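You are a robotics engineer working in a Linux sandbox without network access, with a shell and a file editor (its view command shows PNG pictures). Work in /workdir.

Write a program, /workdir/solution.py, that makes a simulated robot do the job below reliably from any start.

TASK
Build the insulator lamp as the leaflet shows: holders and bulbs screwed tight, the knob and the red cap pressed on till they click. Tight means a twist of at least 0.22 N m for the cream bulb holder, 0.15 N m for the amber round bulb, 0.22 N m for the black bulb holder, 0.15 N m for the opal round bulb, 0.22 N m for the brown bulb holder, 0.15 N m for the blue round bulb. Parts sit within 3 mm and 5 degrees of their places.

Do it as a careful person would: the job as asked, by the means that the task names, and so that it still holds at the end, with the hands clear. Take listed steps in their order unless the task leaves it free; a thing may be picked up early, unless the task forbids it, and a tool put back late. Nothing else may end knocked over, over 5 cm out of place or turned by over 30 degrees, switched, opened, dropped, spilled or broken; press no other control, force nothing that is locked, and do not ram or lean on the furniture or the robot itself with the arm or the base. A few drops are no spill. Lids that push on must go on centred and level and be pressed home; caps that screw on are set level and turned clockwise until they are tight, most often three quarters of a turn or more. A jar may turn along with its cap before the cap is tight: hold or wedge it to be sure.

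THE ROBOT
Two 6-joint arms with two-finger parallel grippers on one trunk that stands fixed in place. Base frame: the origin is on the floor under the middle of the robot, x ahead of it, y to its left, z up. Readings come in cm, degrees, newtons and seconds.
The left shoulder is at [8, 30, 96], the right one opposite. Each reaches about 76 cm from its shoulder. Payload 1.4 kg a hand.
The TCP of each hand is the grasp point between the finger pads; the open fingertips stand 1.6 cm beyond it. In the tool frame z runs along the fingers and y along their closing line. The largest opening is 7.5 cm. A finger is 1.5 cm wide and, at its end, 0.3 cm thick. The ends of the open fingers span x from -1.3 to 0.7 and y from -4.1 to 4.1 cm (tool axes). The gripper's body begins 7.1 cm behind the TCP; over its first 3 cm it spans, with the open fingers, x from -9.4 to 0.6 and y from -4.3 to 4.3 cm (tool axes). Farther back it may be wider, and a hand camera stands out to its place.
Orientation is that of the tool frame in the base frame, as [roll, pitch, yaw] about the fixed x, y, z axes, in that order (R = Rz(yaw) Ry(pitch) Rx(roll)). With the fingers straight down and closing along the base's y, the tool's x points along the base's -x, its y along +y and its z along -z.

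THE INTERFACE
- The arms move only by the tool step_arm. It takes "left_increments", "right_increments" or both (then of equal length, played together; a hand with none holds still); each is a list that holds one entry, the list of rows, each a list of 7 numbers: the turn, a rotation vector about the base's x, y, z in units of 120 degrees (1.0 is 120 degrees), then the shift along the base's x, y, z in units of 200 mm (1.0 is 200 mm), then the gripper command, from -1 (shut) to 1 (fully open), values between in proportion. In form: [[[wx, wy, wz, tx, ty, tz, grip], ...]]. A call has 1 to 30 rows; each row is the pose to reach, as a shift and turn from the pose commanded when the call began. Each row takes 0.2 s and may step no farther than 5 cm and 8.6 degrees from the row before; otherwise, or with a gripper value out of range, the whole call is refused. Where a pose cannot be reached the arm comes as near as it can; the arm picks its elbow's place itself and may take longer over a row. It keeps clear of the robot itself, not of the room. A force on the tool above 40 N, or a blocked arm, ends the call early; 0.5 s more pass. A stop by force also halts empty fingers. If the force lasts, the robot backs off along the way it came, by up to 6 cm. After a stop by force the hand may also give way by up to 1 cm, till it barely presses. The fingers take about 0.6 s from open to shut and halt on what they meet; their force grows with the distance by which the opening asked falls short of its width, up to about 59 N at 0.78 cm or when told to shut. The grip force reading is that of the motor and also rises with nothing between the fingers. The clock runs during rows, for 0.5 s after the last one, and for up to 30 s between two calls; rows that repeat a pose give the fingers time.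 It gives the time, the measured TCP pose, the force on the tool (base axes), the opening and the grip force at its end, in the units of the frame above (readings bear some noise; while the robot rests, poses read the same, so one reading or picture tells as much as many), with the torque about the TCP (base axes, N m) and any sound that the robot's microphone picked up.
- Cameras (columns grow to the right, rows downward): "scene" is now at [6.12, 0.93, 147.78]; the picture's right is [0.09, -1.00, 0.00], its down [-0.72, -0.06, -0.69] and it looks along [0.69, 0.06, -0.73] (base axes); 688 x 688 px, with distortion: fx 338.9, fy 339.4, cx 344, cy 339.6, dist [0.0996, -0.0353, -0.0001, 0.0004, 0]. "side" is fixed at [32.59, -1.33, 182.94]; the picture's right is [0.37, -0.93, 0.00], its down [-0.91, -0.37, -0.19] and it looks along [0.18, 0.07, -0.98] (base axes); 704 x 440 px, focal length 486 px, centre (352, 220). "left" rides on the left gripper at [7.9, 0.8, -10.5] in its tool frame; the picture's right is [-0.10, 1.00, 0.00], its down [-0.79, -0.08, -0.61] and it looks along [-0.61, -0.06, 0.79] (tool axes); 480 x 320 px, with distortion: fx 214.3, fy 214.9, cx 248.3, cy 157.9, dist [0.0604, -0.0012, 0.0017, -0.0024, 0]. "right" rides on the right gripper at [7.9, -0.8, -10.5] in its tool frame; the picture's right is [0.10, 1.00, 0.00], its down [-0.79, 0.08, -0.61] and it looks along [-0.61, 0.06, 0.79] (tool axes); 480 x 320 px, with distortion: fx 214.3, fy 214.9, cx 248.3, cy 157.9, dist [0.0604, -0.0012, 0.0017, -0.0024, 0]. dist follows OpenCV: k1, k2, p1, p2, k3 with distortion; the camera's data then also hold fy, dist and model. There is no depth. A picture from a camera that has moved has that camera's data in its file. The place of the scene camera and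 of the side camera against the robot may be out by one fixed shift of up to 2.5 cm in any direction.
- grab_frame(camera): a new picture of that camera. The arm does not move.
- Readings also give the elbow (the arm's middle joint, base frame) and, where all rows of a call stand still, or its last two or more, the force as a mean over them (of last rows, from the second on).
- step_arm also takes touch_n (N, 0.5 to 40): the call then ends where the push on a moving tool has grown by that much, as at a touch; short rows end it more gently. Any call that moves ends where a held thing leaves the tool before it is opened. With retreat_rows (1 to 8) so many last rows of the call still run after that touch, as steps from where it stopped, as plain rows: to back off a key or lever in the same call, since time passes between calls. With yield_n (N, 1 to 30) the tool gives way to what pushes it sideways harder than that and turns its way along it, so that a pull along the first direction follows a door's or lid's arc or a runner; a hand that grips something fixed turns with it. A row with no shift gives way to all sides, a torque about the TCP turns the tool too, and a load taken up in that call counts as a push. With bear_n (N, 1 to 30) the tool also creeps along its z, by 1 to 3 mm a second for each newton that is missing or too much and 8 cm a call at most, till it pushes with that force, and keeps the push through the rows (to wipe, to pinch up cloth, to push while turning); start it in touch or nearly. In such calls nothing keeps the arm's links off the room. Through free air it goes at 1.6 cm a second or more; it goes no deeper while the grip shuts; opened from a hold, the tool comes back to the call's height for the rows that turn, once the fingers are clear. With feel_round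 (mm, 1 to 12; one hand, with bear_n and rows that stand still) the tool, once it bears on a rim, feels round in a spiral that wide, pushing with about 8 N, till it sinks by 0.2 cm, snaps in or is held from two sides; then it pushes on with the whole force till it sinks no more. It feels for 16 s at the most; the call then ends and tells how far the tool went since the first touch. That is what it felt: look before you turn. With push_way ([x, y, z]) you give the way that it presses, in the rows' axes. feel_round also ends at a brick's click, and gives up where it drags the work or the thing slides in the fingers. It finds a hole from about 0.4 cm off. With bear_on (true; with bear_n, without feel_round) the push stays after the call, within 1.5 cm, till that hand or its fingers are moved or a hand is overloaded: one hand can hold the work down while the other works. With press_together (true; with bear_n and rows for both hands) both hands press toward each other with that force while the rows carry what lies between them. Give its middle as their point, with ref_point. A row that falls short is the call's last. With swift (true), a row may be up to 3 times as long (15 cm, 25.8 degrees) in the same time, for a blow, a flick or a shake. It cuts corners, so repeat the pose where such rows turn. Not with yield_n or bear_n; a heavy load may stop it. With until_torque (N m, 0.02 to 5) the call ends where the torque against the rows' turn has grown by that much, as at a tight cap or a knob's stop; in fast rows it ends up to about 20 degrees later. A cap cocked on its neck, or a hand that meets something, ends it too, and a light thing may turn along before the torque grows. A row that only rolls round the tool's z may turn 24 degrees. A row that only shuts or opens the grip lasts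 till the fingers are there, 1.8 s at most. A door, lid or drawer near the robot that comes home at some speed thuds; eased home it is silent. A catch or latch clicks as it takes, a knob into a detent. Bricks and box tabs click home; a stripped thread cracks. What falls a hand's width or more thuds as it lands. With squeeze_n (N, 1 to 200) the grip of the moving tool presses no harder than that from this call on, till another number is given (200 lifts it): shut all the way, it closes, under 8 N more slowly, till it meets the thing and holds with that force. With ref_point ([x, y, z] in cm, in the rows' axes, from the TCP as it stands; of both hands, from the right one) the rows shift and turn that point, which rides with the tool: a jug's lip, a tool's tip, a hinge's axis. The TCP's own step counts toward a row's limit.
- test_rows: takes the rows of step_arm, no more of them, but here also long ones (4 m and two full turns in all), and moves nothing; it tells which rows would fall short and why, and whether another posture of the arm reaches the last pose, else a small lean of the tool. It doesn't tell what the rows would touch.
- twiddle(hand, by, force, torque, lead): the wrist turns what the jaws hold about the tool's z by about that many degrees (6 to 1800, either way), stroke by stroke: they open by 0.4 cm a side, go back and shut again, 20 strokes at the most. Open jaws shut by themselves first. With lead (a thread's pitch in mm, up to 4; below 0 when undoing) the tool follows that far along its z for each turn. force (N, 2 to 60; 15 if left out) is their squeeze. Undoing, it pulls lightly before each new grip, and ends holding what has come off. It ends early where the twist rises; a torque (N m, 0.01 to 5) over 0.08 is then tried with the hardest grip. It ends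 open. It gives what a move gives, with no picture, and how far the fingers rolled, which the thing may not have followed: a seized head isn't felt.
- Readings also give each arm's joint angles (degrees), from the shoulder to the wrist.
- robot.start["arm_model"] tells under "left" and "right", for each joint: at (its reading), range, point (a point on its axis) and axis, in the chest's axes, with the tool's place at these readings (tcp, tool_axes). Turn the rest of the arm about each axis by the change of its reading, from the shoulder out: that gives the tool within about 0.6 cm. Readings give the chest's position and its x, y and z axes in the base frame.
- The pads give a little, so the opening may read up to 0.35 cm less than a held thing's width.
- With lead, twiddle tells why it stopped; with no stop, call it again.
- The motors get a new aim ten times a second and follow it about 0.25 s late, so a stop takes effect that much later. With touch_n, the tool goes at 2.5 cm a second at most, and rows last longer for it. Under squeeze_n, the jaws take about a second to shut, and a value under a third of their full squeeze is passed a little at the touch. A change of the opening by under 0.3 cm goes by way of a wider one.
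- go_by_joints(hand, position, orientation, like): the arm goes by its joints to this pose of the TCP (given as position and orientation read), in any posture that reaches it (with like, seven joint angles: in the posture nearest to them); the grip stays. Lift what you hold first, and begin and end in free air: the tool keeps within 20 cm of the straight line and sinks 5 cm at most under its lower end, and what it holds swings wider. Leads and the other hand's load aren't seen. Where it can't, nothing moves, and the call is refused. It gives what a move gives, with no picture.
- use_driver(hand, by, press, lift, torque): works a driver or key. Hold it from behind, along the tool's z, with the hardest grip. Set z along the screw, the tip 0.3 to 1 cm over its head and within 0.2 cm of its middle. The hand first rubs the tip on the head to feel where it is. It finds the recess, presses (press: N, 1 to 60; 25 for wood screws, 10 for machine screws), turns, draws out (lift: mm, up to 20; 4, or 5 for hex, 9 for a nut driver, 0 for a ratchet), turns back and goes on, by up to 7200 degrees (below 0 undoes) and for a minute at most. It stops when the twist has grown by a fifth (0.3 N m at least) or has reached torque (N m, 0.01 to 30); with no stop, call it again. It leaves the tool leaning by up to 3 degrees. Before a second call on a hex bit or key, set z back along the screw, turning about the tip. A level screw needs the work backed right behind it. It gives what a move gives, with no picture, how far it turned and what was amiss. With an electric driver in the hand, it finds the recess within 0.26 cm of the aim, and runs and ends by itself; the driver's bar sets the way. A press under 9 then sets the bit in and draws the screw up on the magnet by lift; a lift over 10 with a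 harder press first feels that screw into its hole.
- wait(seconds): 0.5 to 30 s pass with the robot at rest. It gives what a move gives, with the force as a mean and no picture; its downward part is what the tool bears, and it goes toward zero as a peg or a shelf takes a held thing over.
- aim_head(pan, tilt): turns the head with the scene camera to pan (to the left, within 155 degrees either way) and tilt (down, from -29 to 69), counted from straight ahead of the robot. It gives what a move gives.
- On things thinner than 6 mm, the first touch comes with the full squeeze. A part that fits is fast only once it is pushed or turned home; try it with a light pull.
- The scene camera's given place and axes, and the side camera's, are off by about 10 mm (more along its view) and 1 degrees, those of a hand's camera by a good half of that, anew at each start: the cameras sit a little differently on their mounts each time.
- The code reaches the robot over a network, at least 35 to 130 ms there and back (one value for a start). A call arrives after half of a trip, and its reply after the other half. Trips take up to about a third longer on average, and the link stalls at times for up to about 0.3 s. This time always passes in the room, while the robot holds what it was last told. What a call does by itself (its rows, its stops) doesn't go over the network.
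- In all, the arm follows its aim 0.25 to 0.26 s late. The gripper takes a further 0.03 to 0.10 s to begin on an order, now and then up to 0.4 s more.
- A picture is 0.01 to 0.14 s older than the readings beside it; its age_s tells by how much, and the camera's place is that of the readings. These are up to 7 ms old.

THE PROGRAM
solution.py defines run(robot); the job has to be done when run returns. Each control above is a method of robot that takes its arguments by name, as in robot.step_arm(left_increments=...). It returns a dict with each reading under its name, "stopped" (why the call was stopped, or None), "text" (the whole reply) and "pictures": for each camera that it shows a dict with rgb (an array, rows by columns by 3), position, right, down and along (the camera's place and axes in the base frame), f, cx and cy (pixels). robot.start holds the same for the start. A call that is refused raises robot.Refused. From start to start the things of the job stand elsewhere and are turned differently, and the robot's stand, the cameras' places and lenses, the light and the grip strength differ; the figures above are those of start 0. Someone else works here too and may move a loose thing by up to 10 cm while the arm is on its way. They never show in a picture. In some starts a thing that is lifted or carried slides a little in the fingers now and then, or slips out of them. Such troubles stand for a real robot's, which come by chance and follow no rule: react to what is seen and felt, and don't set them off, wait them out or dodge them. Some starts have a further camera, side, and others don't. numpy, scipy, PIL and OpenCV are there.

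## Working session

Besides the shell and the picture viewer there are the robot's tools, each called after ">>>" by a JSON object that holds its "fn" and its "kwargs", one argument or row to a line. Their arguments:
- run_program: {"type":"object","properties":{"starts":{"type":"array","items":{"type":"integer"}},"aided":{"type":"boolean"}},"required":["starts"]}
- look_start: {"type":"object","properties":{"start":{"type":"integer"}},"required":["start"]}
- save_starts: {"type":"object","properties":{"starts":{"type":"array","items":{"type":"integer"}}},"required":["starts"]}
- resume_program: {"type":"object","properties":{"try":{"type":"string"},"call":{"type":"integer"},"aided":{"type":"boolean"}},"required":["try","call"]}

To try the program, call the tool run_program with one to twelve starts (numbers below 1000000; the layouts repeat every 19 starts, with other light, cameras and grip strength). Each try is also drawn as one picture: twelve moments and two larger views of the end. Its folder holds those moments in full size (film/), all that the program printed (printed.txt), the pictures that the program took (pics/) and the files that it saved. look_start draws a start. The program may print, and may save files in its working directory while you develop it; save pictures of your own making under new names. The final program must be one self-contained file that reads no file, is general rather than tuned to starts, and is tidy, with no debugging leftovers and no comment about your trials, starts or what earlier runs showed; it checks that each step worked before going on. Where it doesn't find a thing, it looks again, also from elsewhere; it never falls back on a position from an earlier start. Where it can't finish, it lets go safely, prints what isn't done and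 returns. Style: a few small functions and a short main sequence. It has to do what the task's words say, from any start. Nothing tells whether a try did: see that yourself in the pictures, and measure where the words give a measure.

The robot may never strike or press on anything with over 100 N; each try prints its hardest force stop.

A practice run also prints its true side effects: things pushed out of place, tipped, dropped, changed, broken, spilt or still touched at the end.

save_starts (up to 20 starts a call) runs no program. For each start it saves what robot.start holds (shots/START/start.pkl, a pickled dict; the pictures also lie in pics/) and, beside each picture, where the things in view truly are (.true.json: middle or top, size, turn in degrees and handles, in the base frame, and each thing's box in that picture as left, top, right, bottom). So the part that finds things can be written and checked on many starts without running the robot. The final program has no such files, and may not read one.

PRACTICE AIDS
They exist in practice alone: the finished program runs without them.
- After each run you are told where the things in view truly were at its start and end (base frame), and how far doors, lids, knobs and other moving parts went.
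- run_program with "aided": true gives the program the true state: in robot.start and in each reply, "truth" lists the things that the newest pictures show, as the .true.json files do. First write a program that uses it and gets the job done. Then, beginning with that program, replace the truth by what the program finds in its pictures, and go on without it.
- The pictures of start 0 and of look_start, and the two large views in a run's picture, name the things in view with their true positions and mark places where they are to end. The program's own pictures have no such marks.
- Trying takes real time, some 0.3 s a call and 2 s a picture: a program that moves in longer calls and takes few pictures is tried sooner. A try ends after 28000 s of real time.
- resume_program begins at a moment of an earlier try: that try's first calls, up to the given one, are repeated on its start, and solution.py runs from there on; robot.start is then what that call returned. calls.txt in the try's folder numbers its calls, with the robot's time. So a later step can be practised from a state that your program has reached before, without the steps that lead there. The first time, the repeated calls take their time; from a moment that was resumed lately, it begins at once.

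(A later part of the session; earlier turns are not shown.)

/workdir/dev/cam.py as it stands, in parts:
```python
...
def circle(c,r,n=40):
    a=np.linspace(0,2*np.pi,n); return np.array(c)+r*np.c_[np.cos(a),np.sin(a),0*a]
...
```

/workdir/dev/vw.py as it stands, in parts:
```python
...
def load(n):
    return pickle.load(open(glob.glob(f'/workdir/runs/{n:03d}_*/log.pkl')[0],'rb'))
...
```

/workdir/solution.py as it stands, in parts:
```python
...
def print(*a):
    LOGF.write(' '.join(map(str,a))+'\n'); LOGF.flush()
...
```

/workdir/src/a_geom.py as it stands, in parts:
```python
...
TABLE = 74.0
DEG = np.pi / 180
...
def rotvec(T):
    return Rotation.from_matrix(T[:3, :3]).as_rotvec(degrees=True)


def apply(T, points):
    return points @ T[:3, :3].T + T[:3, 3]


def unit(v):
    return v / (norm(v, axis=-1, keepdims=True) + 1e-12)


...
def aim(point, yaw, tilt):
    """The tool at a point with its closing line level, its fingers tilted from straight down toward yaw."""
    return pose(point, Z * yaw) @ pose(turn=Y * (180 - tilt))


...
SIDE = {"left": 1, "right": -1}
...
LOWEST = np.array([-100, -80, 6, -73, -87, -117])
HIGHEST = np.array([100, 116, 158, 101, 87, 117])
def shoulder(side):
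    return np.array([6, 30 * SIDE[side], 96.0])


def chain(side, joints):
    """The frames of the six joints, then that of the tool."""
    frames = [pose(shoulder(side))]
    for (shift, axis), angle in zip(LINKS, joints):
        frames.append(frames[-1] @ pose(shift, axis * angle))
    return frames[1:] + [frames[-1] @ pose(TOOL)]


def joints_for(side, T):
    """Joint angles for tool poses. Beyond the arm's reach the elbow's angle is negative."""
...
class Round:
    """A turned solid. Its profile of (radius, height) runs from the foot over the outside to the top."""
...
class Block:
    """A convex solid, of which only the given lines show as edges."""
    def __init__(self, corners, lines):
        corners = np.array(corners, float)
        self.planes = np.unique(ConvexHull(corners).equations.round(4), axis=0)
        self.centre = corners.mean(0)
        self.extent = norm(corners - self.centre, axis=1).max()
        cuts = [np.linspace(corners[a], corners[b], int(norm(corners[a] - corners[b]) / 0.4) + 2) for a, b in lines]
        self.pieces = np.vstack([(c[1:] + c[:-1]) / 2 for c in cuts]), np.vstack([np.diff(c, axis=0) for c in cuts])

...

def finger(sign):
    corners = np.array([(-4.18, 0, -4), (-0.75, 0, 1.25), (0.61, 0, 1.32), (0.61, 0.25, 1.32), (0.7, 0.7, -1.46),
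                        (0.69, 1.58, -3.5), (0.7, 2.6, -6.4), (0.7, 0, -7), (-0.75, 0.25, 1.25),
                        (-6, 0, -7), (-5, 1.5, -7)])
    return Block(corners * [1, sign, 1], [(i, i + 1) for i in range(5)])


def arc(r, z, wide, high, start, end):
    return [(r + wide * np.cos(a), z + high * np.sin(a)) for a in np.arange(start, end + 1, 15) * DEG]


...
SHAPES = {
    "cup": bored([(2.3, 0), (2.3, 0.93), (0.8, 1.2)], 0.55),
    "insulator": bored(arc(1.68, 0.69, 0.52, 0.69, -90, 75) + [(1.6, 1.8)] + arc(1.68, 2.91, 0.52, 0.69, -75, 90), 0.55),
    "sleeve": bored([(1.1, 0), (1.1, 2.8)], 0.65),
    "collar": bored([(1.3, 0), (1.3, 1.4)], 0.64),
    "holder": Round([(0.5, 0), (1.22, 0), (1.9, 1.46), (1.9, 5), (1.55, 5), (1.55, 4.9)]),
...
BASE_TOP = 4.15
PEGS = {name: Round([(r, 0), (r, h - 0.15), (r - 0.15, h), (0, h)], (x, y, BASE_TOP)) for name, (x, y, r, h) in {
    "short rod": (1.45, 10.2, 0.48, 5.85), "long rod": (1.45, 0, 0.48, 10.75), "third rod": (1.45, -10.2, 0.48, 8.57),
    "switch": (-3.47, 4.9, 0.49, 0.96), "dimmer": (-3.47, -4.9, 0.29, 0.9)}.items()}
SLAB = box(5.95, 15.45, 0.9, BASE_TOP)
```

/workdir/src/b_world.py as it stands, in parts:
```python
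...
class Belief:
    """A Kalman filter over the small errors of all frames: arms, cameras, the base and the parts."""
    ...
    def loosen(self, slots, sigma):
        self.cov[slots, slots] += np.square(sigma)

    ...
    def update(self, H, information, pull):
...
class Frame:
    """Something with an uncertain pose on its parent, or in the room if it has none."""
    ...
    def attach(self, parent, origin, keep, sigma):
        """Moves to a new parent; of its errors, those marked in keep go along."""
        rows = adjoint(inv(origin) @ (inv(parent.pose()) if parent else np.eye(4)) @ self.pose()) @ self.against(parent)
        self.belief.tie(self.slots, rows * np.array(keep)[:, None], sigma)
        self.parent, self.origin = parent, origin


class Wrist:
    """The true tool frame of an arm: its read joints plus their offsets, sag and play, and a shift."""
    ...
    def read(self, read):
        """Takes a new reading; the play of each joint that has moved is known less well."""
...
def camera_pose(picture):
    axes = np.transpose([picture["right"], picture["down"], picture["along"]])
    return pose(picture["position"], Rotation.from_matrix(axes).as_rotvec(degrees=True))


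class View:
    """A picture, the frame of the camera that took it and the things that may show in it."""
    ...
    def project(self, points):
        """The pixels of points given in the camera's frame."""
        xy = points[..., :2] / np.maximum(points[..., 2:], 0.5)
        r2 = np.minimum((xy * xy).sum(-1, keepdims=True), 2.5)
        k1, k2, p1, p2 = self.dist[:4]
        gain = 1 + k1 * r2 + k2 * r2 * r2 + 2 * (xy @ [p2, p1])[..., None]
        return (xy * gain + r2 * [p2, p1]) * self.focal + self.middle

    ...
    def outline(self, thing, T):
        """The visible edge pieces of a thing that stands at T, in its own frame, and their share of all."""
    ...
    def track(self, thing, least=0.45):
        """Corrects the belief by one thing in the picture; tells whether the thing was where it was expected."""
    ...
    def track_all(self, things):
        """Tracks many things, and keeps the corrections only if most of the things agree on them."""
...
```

```bash
cd /workdir/src && cat > d_arm.py <<'EOF'


# ---------------------------------------------------------------- arms

def between(A, B, share):
    """The pose that share of the way from A to B."""
    return pose(A[:3, 3] + (B - A)[:3, 3] * share, rotvec(B @ inv(A)) * share) @ pose(-A[:3, 3]) @ A


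def raised(T, height):
    return pose(Z * height) @ T


def turned(T, point, angle):
    """T turned about the upright axis through a point."""
    return pose(point, Z * angle) @ pose(-point) @ T


class Arm:
    """One arm with its gripper and camera. Poses given to it are true poses of the tool."""

    def __init__(self, cell, side):
        self.cell, self.side = cell, side
        self.wrist = Wrist(cell.belief, side, self.read_pose())
        self.mount = inv(self.read_pose()) @ camera_pose(cell.reply["pictures"][side])
        self.camera = Frame(cell.belief, self.mount, [0.5] * 6, self.wrist)
        self.fingers = [Frame(cell.belief, pose(), [0] * 6, self.wrist, [finger(sign)]) for sign in (1, -1)]
        self.opening, self.held = 7.5, None
        self.refresh()

    def reading(self, name):
        return np.array(self.cell.reply[f"{self.side}_{name}"])

    def read_pose(self):
        return pose(self.reading("position"), Rotation.from_euler("xyz", self.reading("orientation") * DEG).as_rotvec() / DEG)

    def refresh(self):
        self.wrist.read(self.read_pose())
        for frame, sign in zip(self.fingers, (1, -1)):
            frame.origin = pose(Y * sign * self.reading("width") / 2)

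    def pose(self):
        return self.wrist.pose()

    def send(self, reads, **options):
        """Steps through poses as the arm reads them; gives the reason if it stopped early."""
        for first in range(0, len(reads), 30):
            now, grip = self.read_pose(), self.opening / 3.75 - 1
            rows = [[*rotvec(T @ inv(now)) / 120, *(T - now)[:3, 3] / 20, grip] for T in reads[first:first + 30]]
            self.cell.call("step_arm", **{f"{self.side}_increments": [np.array(rows).tolist()]}, **options)
            if self.cell.reply["stopped"]:
                return self.cell.reply["stopped"]

    def run(self, path, step=3.5, **options):
        """Runs through a path of joint readings, at most step cm a row."""
        path = np.vstack([self.wrist.joints] + list(path))
        fine = np.vstack([np.linspace(a, b, int(abs(b - a).max() / 2) + 1, endpoint=False) for a, b in zip(path, path[1:])] + [path[-1]])
        tools = [chain(self.side, joints)[-1] for joints in fine]
        cost = np.cumsum([0] + [max(norm((B - A)[:3, 3]) / step, norm(rotvec(B @ inv(A))) / min(7, 4 * step)) + 1e-6
                                for A, B in zip(tools, tools[1:])])
        marks = np.linspace(0, cost[-1], int(cost[-1]) + 2)[1:]
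        rows = np.transpose([np.interp(marks, cost, angles) for angles in fine.T])
        return self.send([chain(self.side, joints)[-1] for joints in rows], **options)

    def follow(self, poses, step=3.5, **options):
        """Moves on straight lines through these poses."""
        poses = [self.pose()] + list(poses)
        fine = [between(A, B, share) for A, B in zip(poses, poses[1:])
                for share in np.linspace(0, 1, int(norm((B - A)[:3, 3]) / 1.5) + 2)[1:]]
        return self.run([self.wrist.joints_for(T) for T in fine], step, **options)

    def settle(self, target, within=0.1, tries=3):
        """Takes up what the soft joints have left of a move."""
        for _ in range(tries):
            if norm((target - self.pose())[:3, 3]) > within:
                self.follow([target])

    def jaws(self, opening, **options):
        self.opening = float(np.clip(opening, 0, 7.5))
        self.send([self.read_pose()], **options)
        return self.reading("width")

    def look(self):
        """Takes a picture and corrects the belief by the fingers and by all that stands still."""
        picture = self.cell.robot.grab_frame(camera=self.side)["pictures"][self.side]
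        self.wrist.read(camera_pose(picture) @ inv(self.mount))
        view = View(picture, self.camera, self.cell.things() + self.fingers, last_row=250)
        if not self.held:
            for frame in self.fingers:
                view.track(frame, least=0.7)
        view.fits = view.track_all([thing for thing in self.cell.things() if thing is not self.held])
        return view
EOF
cat > e_plan.py <<'EOF'


# ---------------------------------------------------------------- room for the hands

PAD = np.array([0.2, 0, 1.0])


def cloud(corners, spacing):
    """Points on all lines between the corners of a solid."""
    corners = np.array(corners, float)
    points = np.vstack([np.linspace(a, b, int(norm(a - b) / spacing) + 2) for a in corners for b in corners])
    return points[np.unique(np.rint(points / spacing), axis=0, return_index=True)[1]]


def balls(points, radius):
    return np.c_[points, np.full(len(points), radius)]


FINGER = balls(np.vstack([FINGER_CORNERS, cloud(FINGER_CORNERS, 1.0)]), 0)
PALM = np.vstack([
    balls(cloud([(x, y, z) for x in (-8.6, -0.2) for y in (-3.7, 3.7) for z in (-7.9, -9.5)], 1.7), 1.0),
    balls([(-4.4, 0, -12), (-4.4, 0, -16)], 4.2),
    balls([(2.5, 0, -11), (5.5, 0, -11.5), (8.4, -0.8, -11.2), (8.4, 0.8, -11.2)], 1.7)])


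def hand_balls(opening):
    one = FINGER + [0, opening / 2, 0, 0]
    return np.vstack([one, one * [1, -1, 1, 1], PALM])


def footprint(thing, solid):
    """An upright rounded box round a solid: x, y, its heading's cosine and sine, half sizes, rounding and top."""
    T = thing.pose()
    if isinstance(solid, Block):
        return [*apply(T, solid.centre)[:2], *T[:2, 0], *solid.half[:2], 0, T[2, 3] + solid.centre[2] + solid.half[2]]
    centre, axis = apply(T, solid.centre), T[:3, 2]
    lean = norm(axis[:2])
    return [*centre[:2], *unit(axis[:2] + 1e-6), lean * solid.height / 2, 0, solid.radius,
            centre[2] + abs(axis[2]) * solid.height / 2 + lean * solid.radius]


class Room:
    """The things that an arm has to keep clear of."""

    def __init__(self, cell, leave_out=()):
        self.boxes = np.array([footprint(thing, solid) for thing in cell.things() + cell.furniture
                               for solid in thing.solids if thing not in leave_out])

    def gaps(self, spheres):
        """The least gap between these spheres and each thing; the last is the table."""
        x, y, z, radius = spheres.T
        boxes = self.boxes[self.boxes[:, 7] > (z - radius).min() - 3]
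        cx, cy, c, s, a, b, rounding, top = boxes.T[..., None]
        along, across = abs((x - cx) * c + (y - cy) * s) - a, abs((y - cy) * c - (x - cx) * s) - b
        aside = np.hypot(np.maximum(along, 0), np.maximum(across, 0)) + np.minimum(np.maximum(along, across), 0) - rounding
        return np.append((np.maximum(aside, z - top) - radius).min(1), (z - radius).min() - TABLE)

    def arm_gaps(self, side, joints, hand, shift=0):
        """The gaps round an arm whose true joint angles are given, with the spheres hand on its tool."""
        frames = chain(side, joints)
        forearm = balls(np.linspace(frames[3][:3, 3], frames[2][:3, 3], 6), 4.2)
        spheres = np.vstack([np.c_[apply(frames[-1], hand[:, :3]), hand[:, 3]], forearm])
        spheres[:, :3] += shift
        return self.gaps(spheres)

    def cost(self, arm, poses, opening):
        """How awkward these poses are for an arm; infinite if one is out of reach or touches something."""
        total, hand = 0, hand_balls(opening)
        for T in poses:
            joints = joints_for(arm.side, pose(-arm.wrist.errors[18:]) @ T)
            spare = arm.spare(joints - arm.wrist.errors[:6])
            if spare < 0:
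                return np.inf
            gaps = self.arm_gaps(arm.side, joints, hand, arm.wrist.errors[18:] + 0.5 * Z)
            if gaps.min() < 0.3:
                return np.inf
            total += 3 * np.exp(-spare / 6) + 4 * np.exp(-np.square(gaps / 0.9)).sum()
        return total / len(poses)


def grip_pose(foot, hold, yaw, tilt):
    """The tool with its pads on an upright part that stands at foot, at the height hold."""
    return aim(foot + Z * hold, yaw, tilt) @ pose(-PAD)


def backed(T, distance):
    return T @ pose(-Z * distance)


def heading(side, point):
    x, y = (point - shoulder(side))[:2]
    return np.degrees(np.arctan2(y, x))


def travel(arm, target):
    """Takes the arm to a pose, over all that is in the way."""
    room, hand = Room(arm.cell, [arm.held]), hand_balls(arm.reading("width"))
    if arm.held:
        shape = arm.held.solids[0]
        rim = Round.SPOKES[::6] * shape.radius
        hand = np.vstack([hand, balls(apply(arm.held.origin, np.vstack([rim, rim + Z * shape.height / 2, [[0, 0, 0]]])), 0)])

    def gap(path):
        return min(room.arm_gaps(arm.side, joints + arm.wrist.errors[:6], hand, arm.wrist.errors[18:]).min()
                   for a, b in zip(path, path[1:]) for joints in np.linspace(a, b, int(abs(b - a).max() / 2.5) + 2))

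    def via(T, height, inward):
        way = (shoulder(arm.side) - T[:3, 3]) * [1, 1, 0]
        shift = unit(way) * np.clip(norm(way) - 32, 0, inward) + Z * max(height - T[2, 3], 0)
        return np.clip(arm.wrist.joints_for(pose(shift) @ T), LOWEST, HIGHEST)

    start, end = arm.wrist.joints, arm.wrist.joints_for(target)
    wanted = min(2.5, 0.8 * gap([start, start]), 0.8 * gap([end, end]))
    best = -np.inf, None
    for height, inward in [(0, 0), (86, 0), (90, 0), (94, 0), (90, 8), (98, 0), (96, 8), (103, 0), (102, 8), (108, 5), (108, 15)]:
        path = [start, via(arm.pose(), height, inward), via(target, height, inward), end]
        best = max(best, (min(gap(path), gap(path[1:3]) - 1 + (height == 0)), path), key=lambda each: each[0])
        if best[0] >= wanted:
            break
    return arm.run(best[1][1:])
EOF
python - <<'EOF'
s=open('a_geom.py').read()
a=s.index('def finger(sign):'); b=s.index('def arc(')
s=s[:a]+'''FINGER_CORNERS = np.array([(-4.18, 0, -4), (-0.75, 0, 1.25), (0.61, 0, 1.32), (0.61, 0.25, 1.32), (0.7, 0.7, -1.46),
                           (0.69, 1.58, -3.5), (0.7, 2.6, -6.4), (0.7, 0, -7), (-0.75, 0.25, 1.25), (-6, 0, -7), (-5, 1.5, -7)])


def finger(sign):
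    return Block(FINGER_CORNERS * [1, sign, 1], [(i, i + 1) for i in range(5)])


'''+s[b:]
s=s.replace('''        self.centre = corners.mean(0)
''','''        self.centre, self.half = (corners.max(0) + corners.min(0)) / 2, np.ptp(corners, axis=0) / 2
''')
open('a_geom.py','w').write(s)
s=open('d_arm.py').read()
s=s.replace('''    def send(self''','''    def spare(self, joints):
        """How many degrees the tightest joint has left."""
        return np.minimum(joints - LOWEST, HIGHEST - joints).min(-1)

    def send(self''')
open('d_arm.py','w').write(s)
EOF
cat > g_cell.py <<'EOF'


# ---------------------------------------------------------------- the bench

HOLD = {"cup": 0.95, "insulator": 1.0, "sleeve": 1.5, "collar": 0.95, "holder": 2.4, "bulb": 4.4, "knob": 1.1, "cap": 1.0}


class Part(Frame):
    def __init__(self, belief, name, origin, sigma):
        self.name, self.kind = name, name.split()[-1]
        self.shape = SHAPES[self.kind]
        super().__init__(belief, origin, sigma, solids=[self.shape])

    def foot(self):
        return self.pose()[:3, 3]


class Cell:
    """The robot and all that is known about its bench."""

    def __init__(self, robot):
        self.robot, self.reply, self.belief = robot, robot.start, Belief()
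        self.base, self.parts, self.furniture = None, [], []
        self.arms = [Arm(self, side) for side in SIDE]

    def things(self):
        return [self.base] + self.parts if self.base else self.parts

    def call(self, control, **arguments):
        self.reply = getattr(self.robot, control)(**arguments)
        for arm in self.arms:
            arm.refresh()


def park(arm):
    travel(arm, aim([15, 52 * SIDE[arm.side], 100], 68 * SIDE[arm.side], 0))
EOF
cat > z_dev.py <<'EOF'


# ---- DEV harness
import pickle, time, os, glob, traceback
np.set_printoptions(precision=2,suppress=True,linewidth=200)
_LOG=open('dbg.txt','w')
def log(*a):
    _LOG.write(' '.join(map(str,a))+'\n'); _LOG.flush()
class Spy:
    def __init__(s,robot): s.r=robot; s.start=robot.start; s.Refused=robot.Refused; s.n=0; s.truth=robot.start.get('truth'); s.pics=0; s.verbose=False
    def __getattr__(s,k):
        f=getattr(s.r,k)
        def g(**kw):
            r=f(**kw); s.n+=1
            if k=='grab_frame':
                s.truth=r.get('truth'); s.pic=r['pictures'][kw['camera']]; s.pics+=1
            else:
                ex=[l for l in r['text'].split('\n') if l.strip() and not l.startswith(('clock','left_','right_','chest','head','left joints','right joints'))]
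                if ex or r.get('stopped'): log(f'   #{s.n} >',r.get('stopped'),'|',' / '.join(ex)[:400])
            return r
        return g
def state(arm):
    T=arm.pose(); return f"#{arm.cell.robot.n} t{arm.cell.reply['clock']:.0f} p{T[:3,3]} F{arm.reading('force')} T{arm.reading('wrist_torque')} w{arm.reading('width')} g{arm.reading('gripper_force')}"
def truth_of(cell,name,near):
    c=[t for t in cell.robot.truth or [] if t['name']==name]
    return min(c,key=lambda t:norm(np.array(t['centre'])-near)) if c else None
def tr(cell,part):
    t=truth_of(cell,part.name,part.foot())
    return t and f"true {t['centre']} tilt {t['tilt']} yaw {t['yaw']} z {t['foot_top_z']}"
def snap(view,name,s=2):
    im=cv2.resize(np.clip(view.rgb,0,255).astype(np.uint8),None,fx=s,fy=s,interpolation=cv2.INTER_CUBIC)
    for t in view.things:
        m,sp,sh=view.outline(t,t.pose())
        for u,v in (view.project(apply(inv(view.camera.pose())@t.pose(),m))+.5)*s-.5: cv2.circle(im,(int(round(u)),int(round(v))),0,(255,0,255),-1)
    cv2.imwrite(name+'.jpg',im[:,:,::-1])
def _pack(o,seen):
    return o
def checkpoint(cell,name):
    robot=cell.robot; cell.robot=None; rep=cell.reply; cell.reply={k:v for k,v in rep.items() if k!='pictures'}
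    class P(pickle.Pickler):
        def persistent_id(s,o):
            return o.__name__ if isinstance(o,type) and globals().get(o.__name__) is o and o.__name__ in ('Cell','Arm','Part','Frame','Wrist','Belief','Round','Block') else None
    with open(f'ck_{name}_{robot.n}.pkl','wb') as f: P(f).dump((robot.n,cell))
    cell.robot=robot; cell.reply=rep; log('CHECKPOINT',name,'call',robot.n,'clock',rep['clock'])
def restore(robot,path):
    class U(pickle.Unpickler):
        def persistent_load(s,n): return globals()[n]
    robot.n,cell=U(open(path,'rb')).load(); cell.robot=robot; log('restored',cell.reply['clock'],robot.start.get('clock')); return cell
def from_truth(cell):
    for t in cell.robot.truth:
        if 'base' in t['name']: cell.base=Frame(cell.belief,pose([*t['centre'][:2],TABLE],Z*(t['yaw']+90)),[.1,.1,0,0,0,.5],solids=[SLAB,*PEGS.values()])
        else: cell.parts.append(Part(cell.belief,t['name'],pose([*t['centre'][:2],TABLE]),[.07,.07,0,0,0,0]))
EOF
cat > /workdir/dev/x1.py <<'EOF'
def best_yaw(room,arm,foot,hold,tilt,opening,poses):
    h=heading(arm.side,foot)
    return min((room.cost(arm,poses(grip_pose(foot,hold,h+d,tilt)),opening)+abs(d)/60,h+d) for d in range(-90,91,10))
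def calibrate(arm):
    c=arm.cell.base.pose()[:3,3]; s=SIDE[arm.side]
    for (dx,dy,z),dyaw,tilt in [((-10,12,96),0,0),((-8,2,92),-35,15),((-10,8,92),35,20),((-8,10,90),0,45)]:
        p=np.array([c[0]+dx,c[1]+s*dy,z]); 
        while True:
            T=aim(p,heading(arm.side,p)+dyaw,tilt)
            if arm.spare(joints_for(arm.side,T))>8: break
            p=p+unit((shoulder(arm.side)-p)*[1,1,0])
        travel(arm,T); T0=arm.pose(); v=arm.look(); d=inv(T0)@arm.pose()
        log('cal',p,d[:3,3],rotvec(d),' '.join('%.2f'%f.quality for f in v.fits.values() if f))
    log(arm.wrist.errors)
def peg_top(cell,peg): return apply(cell.base.pose(),PEGS[peg].at+Z*PEGS[peg].height)
def pick(arm,part,tilt,squeeze=20):
    cell=arm.cell; op=min(7.5,2*part.shape.radius+1.6); hold=HOLD[part.kind]
    c,yaw=best_yaw(Room(cell,[part]),arm,part.foot(),hold,tilt,op,lambda T:[T,backed(T,2.5),backed(T,5),raised(T,6)])
    log('PICK',part.name,part.foot(),'cost',c,'yaw',yaw,'tilt',tilt); assert c<1e9
    arm.opening=op
    G=lambda:grip_pose(part.foot(),hold,yaw,tilt)
    travel(arm,backed(G(),5)); v=arm.look(); log(' pre',part.foot(),v.fits.get(part) and v.fits[part].quality,tr(cell,part))
    arm.follow([backed(G(),1)],2); arm.follow([G()],1); log(' at',(G()-arm.pose())[:3,3]); arm.settle(G(),.12,2); log(' at',(G()-arm.pose())[:3,3],state(arm))
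    v=arm.look(); snap(v,f'p{cell.robot.n}'); log(' at',(G()-arm.pose())[:3,3],v.fits.get(part) and v.fits[part].quality)
    arm.jaws(0,squeeze_n=squeeze); log(' shut',state(arm))
    rel=inv(arm.pose())@part.pose(); z=unit(rel[:3,2]*[1,0,1]); o=np.eye(4); o[:3,:3]=np.c_[np.cross(Y,z),Y,z]; o[:3,3]=rel[:3,3]*[1,0,1]
    part.attach(arm.wrist,o,[1,0,1,0,1,0],[.08,.04,.08,.7,1.5,0]); arm.held=part
    arm.follow([raised(arm.pose(),6)],2); see_held(arm); log(' up',state(arm))
def see_held(arm,name='h'):
    part=arm.held; o=part.origin; v=arm.look(); part.belief.loosen(part.slots,[.02,.01,.02,.1,.5,0]); f=v.track(part); d=inv(o)@part.origin; snap(v,f'{name}{arm.cell.robot.n}')
    log('  held q',f and round(f.quality,2),'moved',d[:3,3],rotvec(d),'centre',apply(part.pose(),part.shape.centre),'axis',part.pose()[:2,2]/DEG,tr(arm.cell,part),'base q',v.fits.get(arm.cell.base) and round(v.fits[arm.cell.base].quality,2))
    return v
def upright(arm,foot):
    "tool pose that stands the held part upright at foot"
    T=arm.held.pose(); w=np.cross(T[:3,2],Z)/DEG
    return pose(foot,w)@pose(-T[:3,3])@arm.pose()
def over(arm,peg,tilt,seat,up=1.5):
    cell=arm.cell; part=arm.held; top=peg_top(cell,peg); hold=HOLD[part.kind]; low=top*[1,1,0]+Z*seat
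    c,yaw=best_yaw(Room(cell,[part]+[p for p in cell.parts if p.parent is cell.base and norm((p.foot()-top)[:2])<1]),arm,low,hold,tilt,2*part.shape.radius+1,lambda T:[T,backed(T,4),raised(T,top[2]-seat+up)])
    log('OVER',peg,top,'cost',c,'yaw',yaw); assert c<1e9
    travel(arm,grip_pose(top+Z*(up+1),hold,yaw,tilt)); see_held(arm)
    arm.follow([upright(arm,peg_top(cell,peg)+Z*up)],1); see_held(arm)
def err(arm,peg): return arm.held.foot()-peg_top(arm.cell,peg)
def release(arm,peg,seat):
    part=arm.held; cell=arm.cell
    arm.jaws(2*part.shape.radius+1.0); arm.held=None; log(' open',state(arm))
    part.attach(cell.base,pose(PEGS[peg].at*[1,1,0]+Z*(seat-TABLE)),[0]*6,[.05,.05,.1,0,0,0])
    arm.follow([backed(arm.pose(),5)],2); v=arm.look(); snap(v,f'r{cell.robot.n}'); log(' after',part.foot(),v.fits.get(part) and v.fits[part].quality,tr(cell,part))
def setup(robot):
    cell=Cell(robot)
    for a in cell.arms: a.run([a.wrist.joints_for(aim([15,52*SIDE[a.side],100],68*SIDE[a.side],0))])
    robot.grab_frame(camera='scene'); from_truth(cell); log(len(cell.parts),'parts')
    return cell
def get(cell,name,arm):
    return min([p for p in cell.parts if p.name==name and p.parent is None],key=lambda p:abs(norm((p.foot()-shoulder(arm.side))[:2])-40))
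EOF
cat > /workdir/dev/x2.py <<'EOF'
def run(robot):
    robot=Spy(robot)
    try:
        cell=setup(robot); L,R=cell.arms
        calibrate(L); checkpoint(cell,'cal')
        seat=TABLE+BASE_TOP
        for name,peg in (('brass cup','short rod'),('brown insulator','short rod')):
            part=get(cell,name,L); pick(L,part,40); over(L,peg,40,seat)
            checkpoint(cell,part.kind)
            for off in ((0,0),(.12,0),(0,.12),(-.2,0),(0,-.2),(.3,0),(0,0)):
                for up in (1.0,.5,.3): L.follow([upright(L,peg_top(cell,peg)+[*off,up])],1)
                see_held(L); log(' try',off,'err',err(L,peg),state(L))
                for k in range(4):
                    L.shift=None; L.send([raised(L.read_pose(),-.2),raised(L.read_pose(),-.4)]); log('    ',err(L,peg),state(L))
                see_held(L,'i')
                if off!=(0,0) or 'again' not in vars(part): L.send([raised(L.read_pose(),k) for k in (1,2,3)]); part.again=1
            L.follow([upright(L,peg_top(cell,peg)*[1,1,0]+Z*(seat+.8))],1); log(' low',err(L,peg),state(L))
            L.follow([raised(L.pose(),-1.5)],.3,touch_n=4); log(' touch',L.held.foot()[2]-seat,state(L))
            release(L,peg,seat); seat+=part.shape.height
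        checkpoint(cell,'end')
    except Exception: log(traceback.format_exc())
EOF
cat > /workdir/mk.sh <<'EOF'
#!/bin/bash
cd /workdir; cat src/[a-y]_*.py src/z_dev.py "$@" > solution.py; python -m py_compile solution.py
EOF
chmod +x /workdir/mk.sh; /workdir/mk.sh dev/x1.py dev/x2.py
cat > /workdir/dev/fake.py <<'EOF'
"kinematic stand-in for the robot: catches crashes before a real try"
import sys,os,pickle,json,glob,numpy as np
os.makedirs('/tmp/fk',exist_ok=True); os.chdir('/tmp/fk')
ns={'__name__':'sol'}; exec(compile(open('/workdir/solution.py').read(),'solution.py','exec'),ns)
from scipy.spatial.transform import Rotation
class Fake:
    class Refused(Exception): pass
    def __init__(s,st):
        s.start=pickle.load(open(f'/workdir/shots/{st}/start.pkl','rb')); s.r=dict(s.start); th={}
        for f in glob.glob(f'/workdir/shots/{st}/pics/*.true.json'):
            for t in json.load(open(f))['things']: th[(t['name'],tuple(t['centre']))]=t
        s.truth=list(th.values()); s.T={h:ns['pose'](s.r[h+'_position'],Rotation.from_euler('xyz',s.r[h+'_orientation'],degrees=True).as_rotvec(degrees=True)) for h in ('left','right')}
        s.M={h:np.linalg.inv(s.T[h])@ns['camera_pose'](s.start['pictures'][h]) for h in s.T}
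    def step_arm(s,**kw):
        r=dict(s.r); r['text']=''; r['stopped']=None
        for h in s.T:
            if h+'_increments' in kw:
                rows=np.array(kw[h+'_increments'][0]); assert len(rows)<=30; prev=s.T[h]
                for w in rows:
                    T=ns['pose']((0,0,0),w[:3]*120)@s.T[h]; T[:3,3]=s.T[h][:3,3]+w[3:6]*20
                    assert np.linalg.norm((T-prev)[:3,3])<=5 and np.linalg.norm(ns['rotvec'](T@np.linalg.inv(prev)))<=8.6; prev=T
                s.T[h]=T; r[h+'_position']=T[:3,3].tolist(); r[h+'_orientation']=Rotation.from_matrix(T[:3,:3]).as_euler('xyz',degrees=True).tolist(); r[h+'_width']=(w[6]+1)*3.75; r['clock']+=.2*len(rows)+.5
        s.r=r; return r
    def wait(s,**kw): return s.step_arm()
    def grab_frame(s,camera):
        p=dict(s.start['pictures'][camera])
        if camera in s.T:
            C=s.T[camera]@s.M[camera]; p.update(position=C[:3,3],right=C[:3,0],down=C[:3,1],along=C[:3,2],rgb=p['rgb']*0+100)
        return dict(pictures={camera:p},truth=s.truth)
import time; t=time.time(); ns['run'](Fake(int(sys.argv[1]))); print('real',time.time()-t)
EOF
cd /workdir && OMP_NUM_THREADS=1 python dev/fake.py 17 && grep -v '^     ' /tmp/fk/dbg.txt | grep -v held | cut -c1-200 | head -40
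```

```text
real 9.285204887390137
15 parts
cal [41.3 24.7 96. ] [ 0. -0.  0.] [-0.  0.  0.] 
cal [43.3 14.7 92. ] [-0.  0.  0.] [-0. -0. -0.] 
cal [41.3 20.7 92. ] [0. 0. 0.] [-0.  0. -0.] 
cal [43.3 22.7 90. ] [ 0. -0.  0.] [-0.  0.  0.] 
[0.   0.   0.   0.   0.   0.   0.   0.01 0.02 0.03 0.03 0.03 0.   0.   0.   0.   0.   0.   0.17 0.   0.29]
CHECKPOINT cal call 11 clock 16.400000000000002
PICK brass cup [37.5 28.6 74. ] cost 0.6471676040357549 yaw -2.544804379813093 tilt 40
 pre [37.5 28.6 74. ] None true [37.5, 28.6, 74.6] tilt 0 yaw 172.0 z [74.0, 75.2]
 at [ 0.01 -0.    0.01]
 at [ 0.01 -0.    0.01] #15 t20 p[37.   28.62 75.84] F[ 0.1 -0.2 -0.5] T[ 0.01  0.01 -0.02] w6.199999999999999 g0.1
 at [ 0.01 -0.    0.01] None
 shut #17 t20 p[37.   28.62 75.84] F[ 0.1 -0.2 -0.5] T[ 0.01  0.01 -0.02] w0.0 g0.1
 up #19 t22 p[36.99 28.62 81.83] F[ 0.1 -0.2 -0.5] T[ 0.01  0.01 -0.02] w0.0 g0.1
OVER short rod [52.39 22.94 84.  ] cost 0.45056179401251556 yaw -8.647452014942093
CHECKPOINT cup call 23 clock 24.700000000000003
 try (0, 0) err [-0.01  0.    0.29] #27 t27 p[51.89 23.02 86.13] F[ 0.1 -0.2 -0.5] T[ 0.01  0.01 -0.02] w0.0 g0.1
 try (0.12, 0) err [0.11 0.   0.29] #37 t34 p[52.01 23.02 86.13] F[ 0.1 -0.2 -0.5] T[ 0.01  0.01 -0.02] w0.0 g0.1
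 try (0, 0.12) err [-0.01  0.12  0.29] #47 t40 p[51.89 23.14 86.13] F[ 0.1 -0.2 -0.5] T[ 0.01  0.01 -0.02] w0.0 g0.1
 try (-0.2, 0) err [-0.21  0.    0.29] #57 t47 p[51.69 23.02 86.13] F[ 0.1 -0.2 -0.5] T[ 0.01  0.01 -0.02] w0.0 g0.1
 try (0, -0.2) err [-0.01 -0.2   0.29] #67 t54 p[51.89 22.82 86.13] F[ 0.1 -0.2 -0.5] T[ 0.01  0.01 -0.02] w0.0 g0.1
 try (0.3, 0) err [0.29 0.   0.29] #77 t61 p[52.19 23.02 86.13] F[ 0.1 -0.2 -0.5] T[ 0.01  0.01 -0.02] w0.0 g0.1
 try (0, 0) err [-0.01  0.    0.29] #87 t68 p[51.89 23.02 86.13] F[ 0.1 -0.2 -0.5] T[ 0.01  0.01 -0.02] w0.0 g0.1
 low [-0.01  0.   -5.06] #93 t73 p[51.89 23.02 80.78] F[ 0.1 -0.2 -0.5] T[ 0.01  0.01 -0.02] w0.0 g0.1
 touch -0.7223083036403892 #94 t74 p[51.88 23.02 79.27] F[ 0.1 -0.2 -0.5] T[ 0.01  0.01 -0.02] w0.0 g0.1
 open #95 t75 p[51.88 23.02 79.27] F[ 0.1 -0.2 -0.5] T[ 0.01  0.01 -0.02] w5.6 g0.1
 after [52.39 22.94 78.15] None true [37.5, 28.6, 74.6] tilt 0 yaw 172.0 z [74.0, 75.2]
PICK brown insulator [37.7 43.2 74. ] cost 0.4035837003388702 yaw 22.60702987219933 tilt 40
 pre [37.7 43.2 74. ] None true [37.7, 43.2, 75.8] tilt 0 yaw 106.0 z [74.0, 77.6]
 at [0.01 0.   0.01]
 at [0.01 0.   0.01] #101 t80 p[37.24 43.01 75.89] F[ 0.1 -0.2 -0.5] T[ 0.01  0.01 -0.02] w6.0 g0.1
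 at [0.01 0.   0.01] None
 shut #103 t81 p[37.24 43.01 75.89] F[ 0.1 -0.2 -0.5] T[ 0.01  0.01 -0.02] w0.0 g0.1
 up #105 t82 p[37.23 43.   81.88] F[ 0.1 -0.2 -0.5] T[ 0.01  0.01 -0.02] w0.0 g0.1
OVER short rod [52.39 22.94 84.  ] cost 0.007665372826707863 yaw -8.647452014942093
CHECKPOINT insulator call 109 clock 85.50000000000004
 try (0, 0) err [-0.01  0.    0.29] #113 t88 p[51.89 23.02 86.18] F[ 0.1 -0.2 -0.5] T[ 0.01  0.01 -0.02] w0.0 g0.1
 try (0.12, 0) err [0.11 0.   0.29] #123 t94 p[52.01 23.02 86.18] F[ 0.1 -0.2 -0.5] T[ 0.01  0.01 -0.02] w0.0 g0.1
 try (0, 0.12) err [-0.01  0.12  0.29] #133 t101 p[51.89 23.14 86.18] F[ 0.1 -0.2 -0.5] T[ 0.01  0.01 -0.02] w0.0 g0.1
 try (-0.2, 0) err [-0.21  0.    0.29] #143 t108 p[51.69 23.02 86.18] F[ 0.1 -0.2 -0.5] T[ 0.01  0.01 -0.02] w0.0 g0.1
```

>>> {"fn": "run_program", "kwargs": {
  "starts": [17],
  "aided": true
}}

```text
start 17: the program ran to its end; ended at 187 s after 185 calls; force stops 0; side effects: none; picture: runs/006_start17/film.png
truly, at the start (base frame, cm): oak lamp base middle [51.3, 12.7, 81.5], turned -88.0 degrees; brass cup middle [37.5, 28.6, 74.6], turned 172.0 degrees; brown insulator middle [37.7, 43.2, 75.8], turned 106.0 degrees; brass cup middle [28.8, 33.0, 74.6], turned 94.0 degrees; white insulator middle [47.0, 33.3, 75.8], turned -25.0 degrees; steel collar middle [31.2, -15.6, 74.7], turned 165.0 degrees; green insulator middle [40.3, 15.1, 75.8], turned -137.0 degrees; brass cup middle [31.5, 21.0, 74.6], turned 37.0 degrees; copper sleeve middle [33.0, 10.1, 75.4], turned 125.0 degrees; white insulator middle [52.4, 45.2, 75.8], turned -91.0 degrees; cream bulb holder middle [38.1, -24.3, 76.5], turned -103.0 degrees; amber round bulb middle [29.5, -25.7, 77.8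], turned -175.0 degrees; black bulb holder middle [45.3, -38.8, 76.5], turned 179.0 degrees; opal round bulb middle [50.8, -26.6, 77.8], turned 135.0 degrees; brown bulb holder middle [23.9, -5.2, 76.5], turned 97.0 degrees; blue round bulb middle [58.2, -11.6, 77.8], turned 108.0 degrees
truly, at the end (base frame, cm): oak lamp base middle [51.3, 12.7, 81.5], turned -88.0 degrees; brass cup middle [52.5, 23.0, 78.8], turned 159.0 degrees; brown insulator middle [52.5, 23.0, 81.2], turned 73.0 degrees; brass cup middle [28.8, 33.0, 74.6], turned 94.0 degrees; white insulator middle [47.0, 33.3, 75.8], turned -25.0 degrees; steel collar middle [31.2, -15.6, 74.7], turned 165.0 degrees; green insulator middle [40.3, 15.1, 75.8], turned -137.0 degrees; brass cup middle [31.5, 21.0, 74.6], turned 37.0 degrees; copper sleeve middle [33.0, 10.1, 75.4], turned 125.0 degrees; white insulator middle [52.4, 45.2, 75.8], turned -91.0 degrees; cream bulb holder middle [38.1, -24.3, 76.5], turned -103.0 degrees; amber round bulb middle [29.5, -25.7, 77.8], turned -175.0 degrees; black bulb holder middle [45.3, -38.8, 76.5], turned 179.0 degrees; opal round bulb middle [50.8, -26.6, 77.8], turned 135.0 degrees; brown bulb holder middle [23.9, -5.2, 76.5], turned 97.0 degrees; blue round bulb middle [58.2, -11.6, 77.8], turned 108.0 degrees
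```

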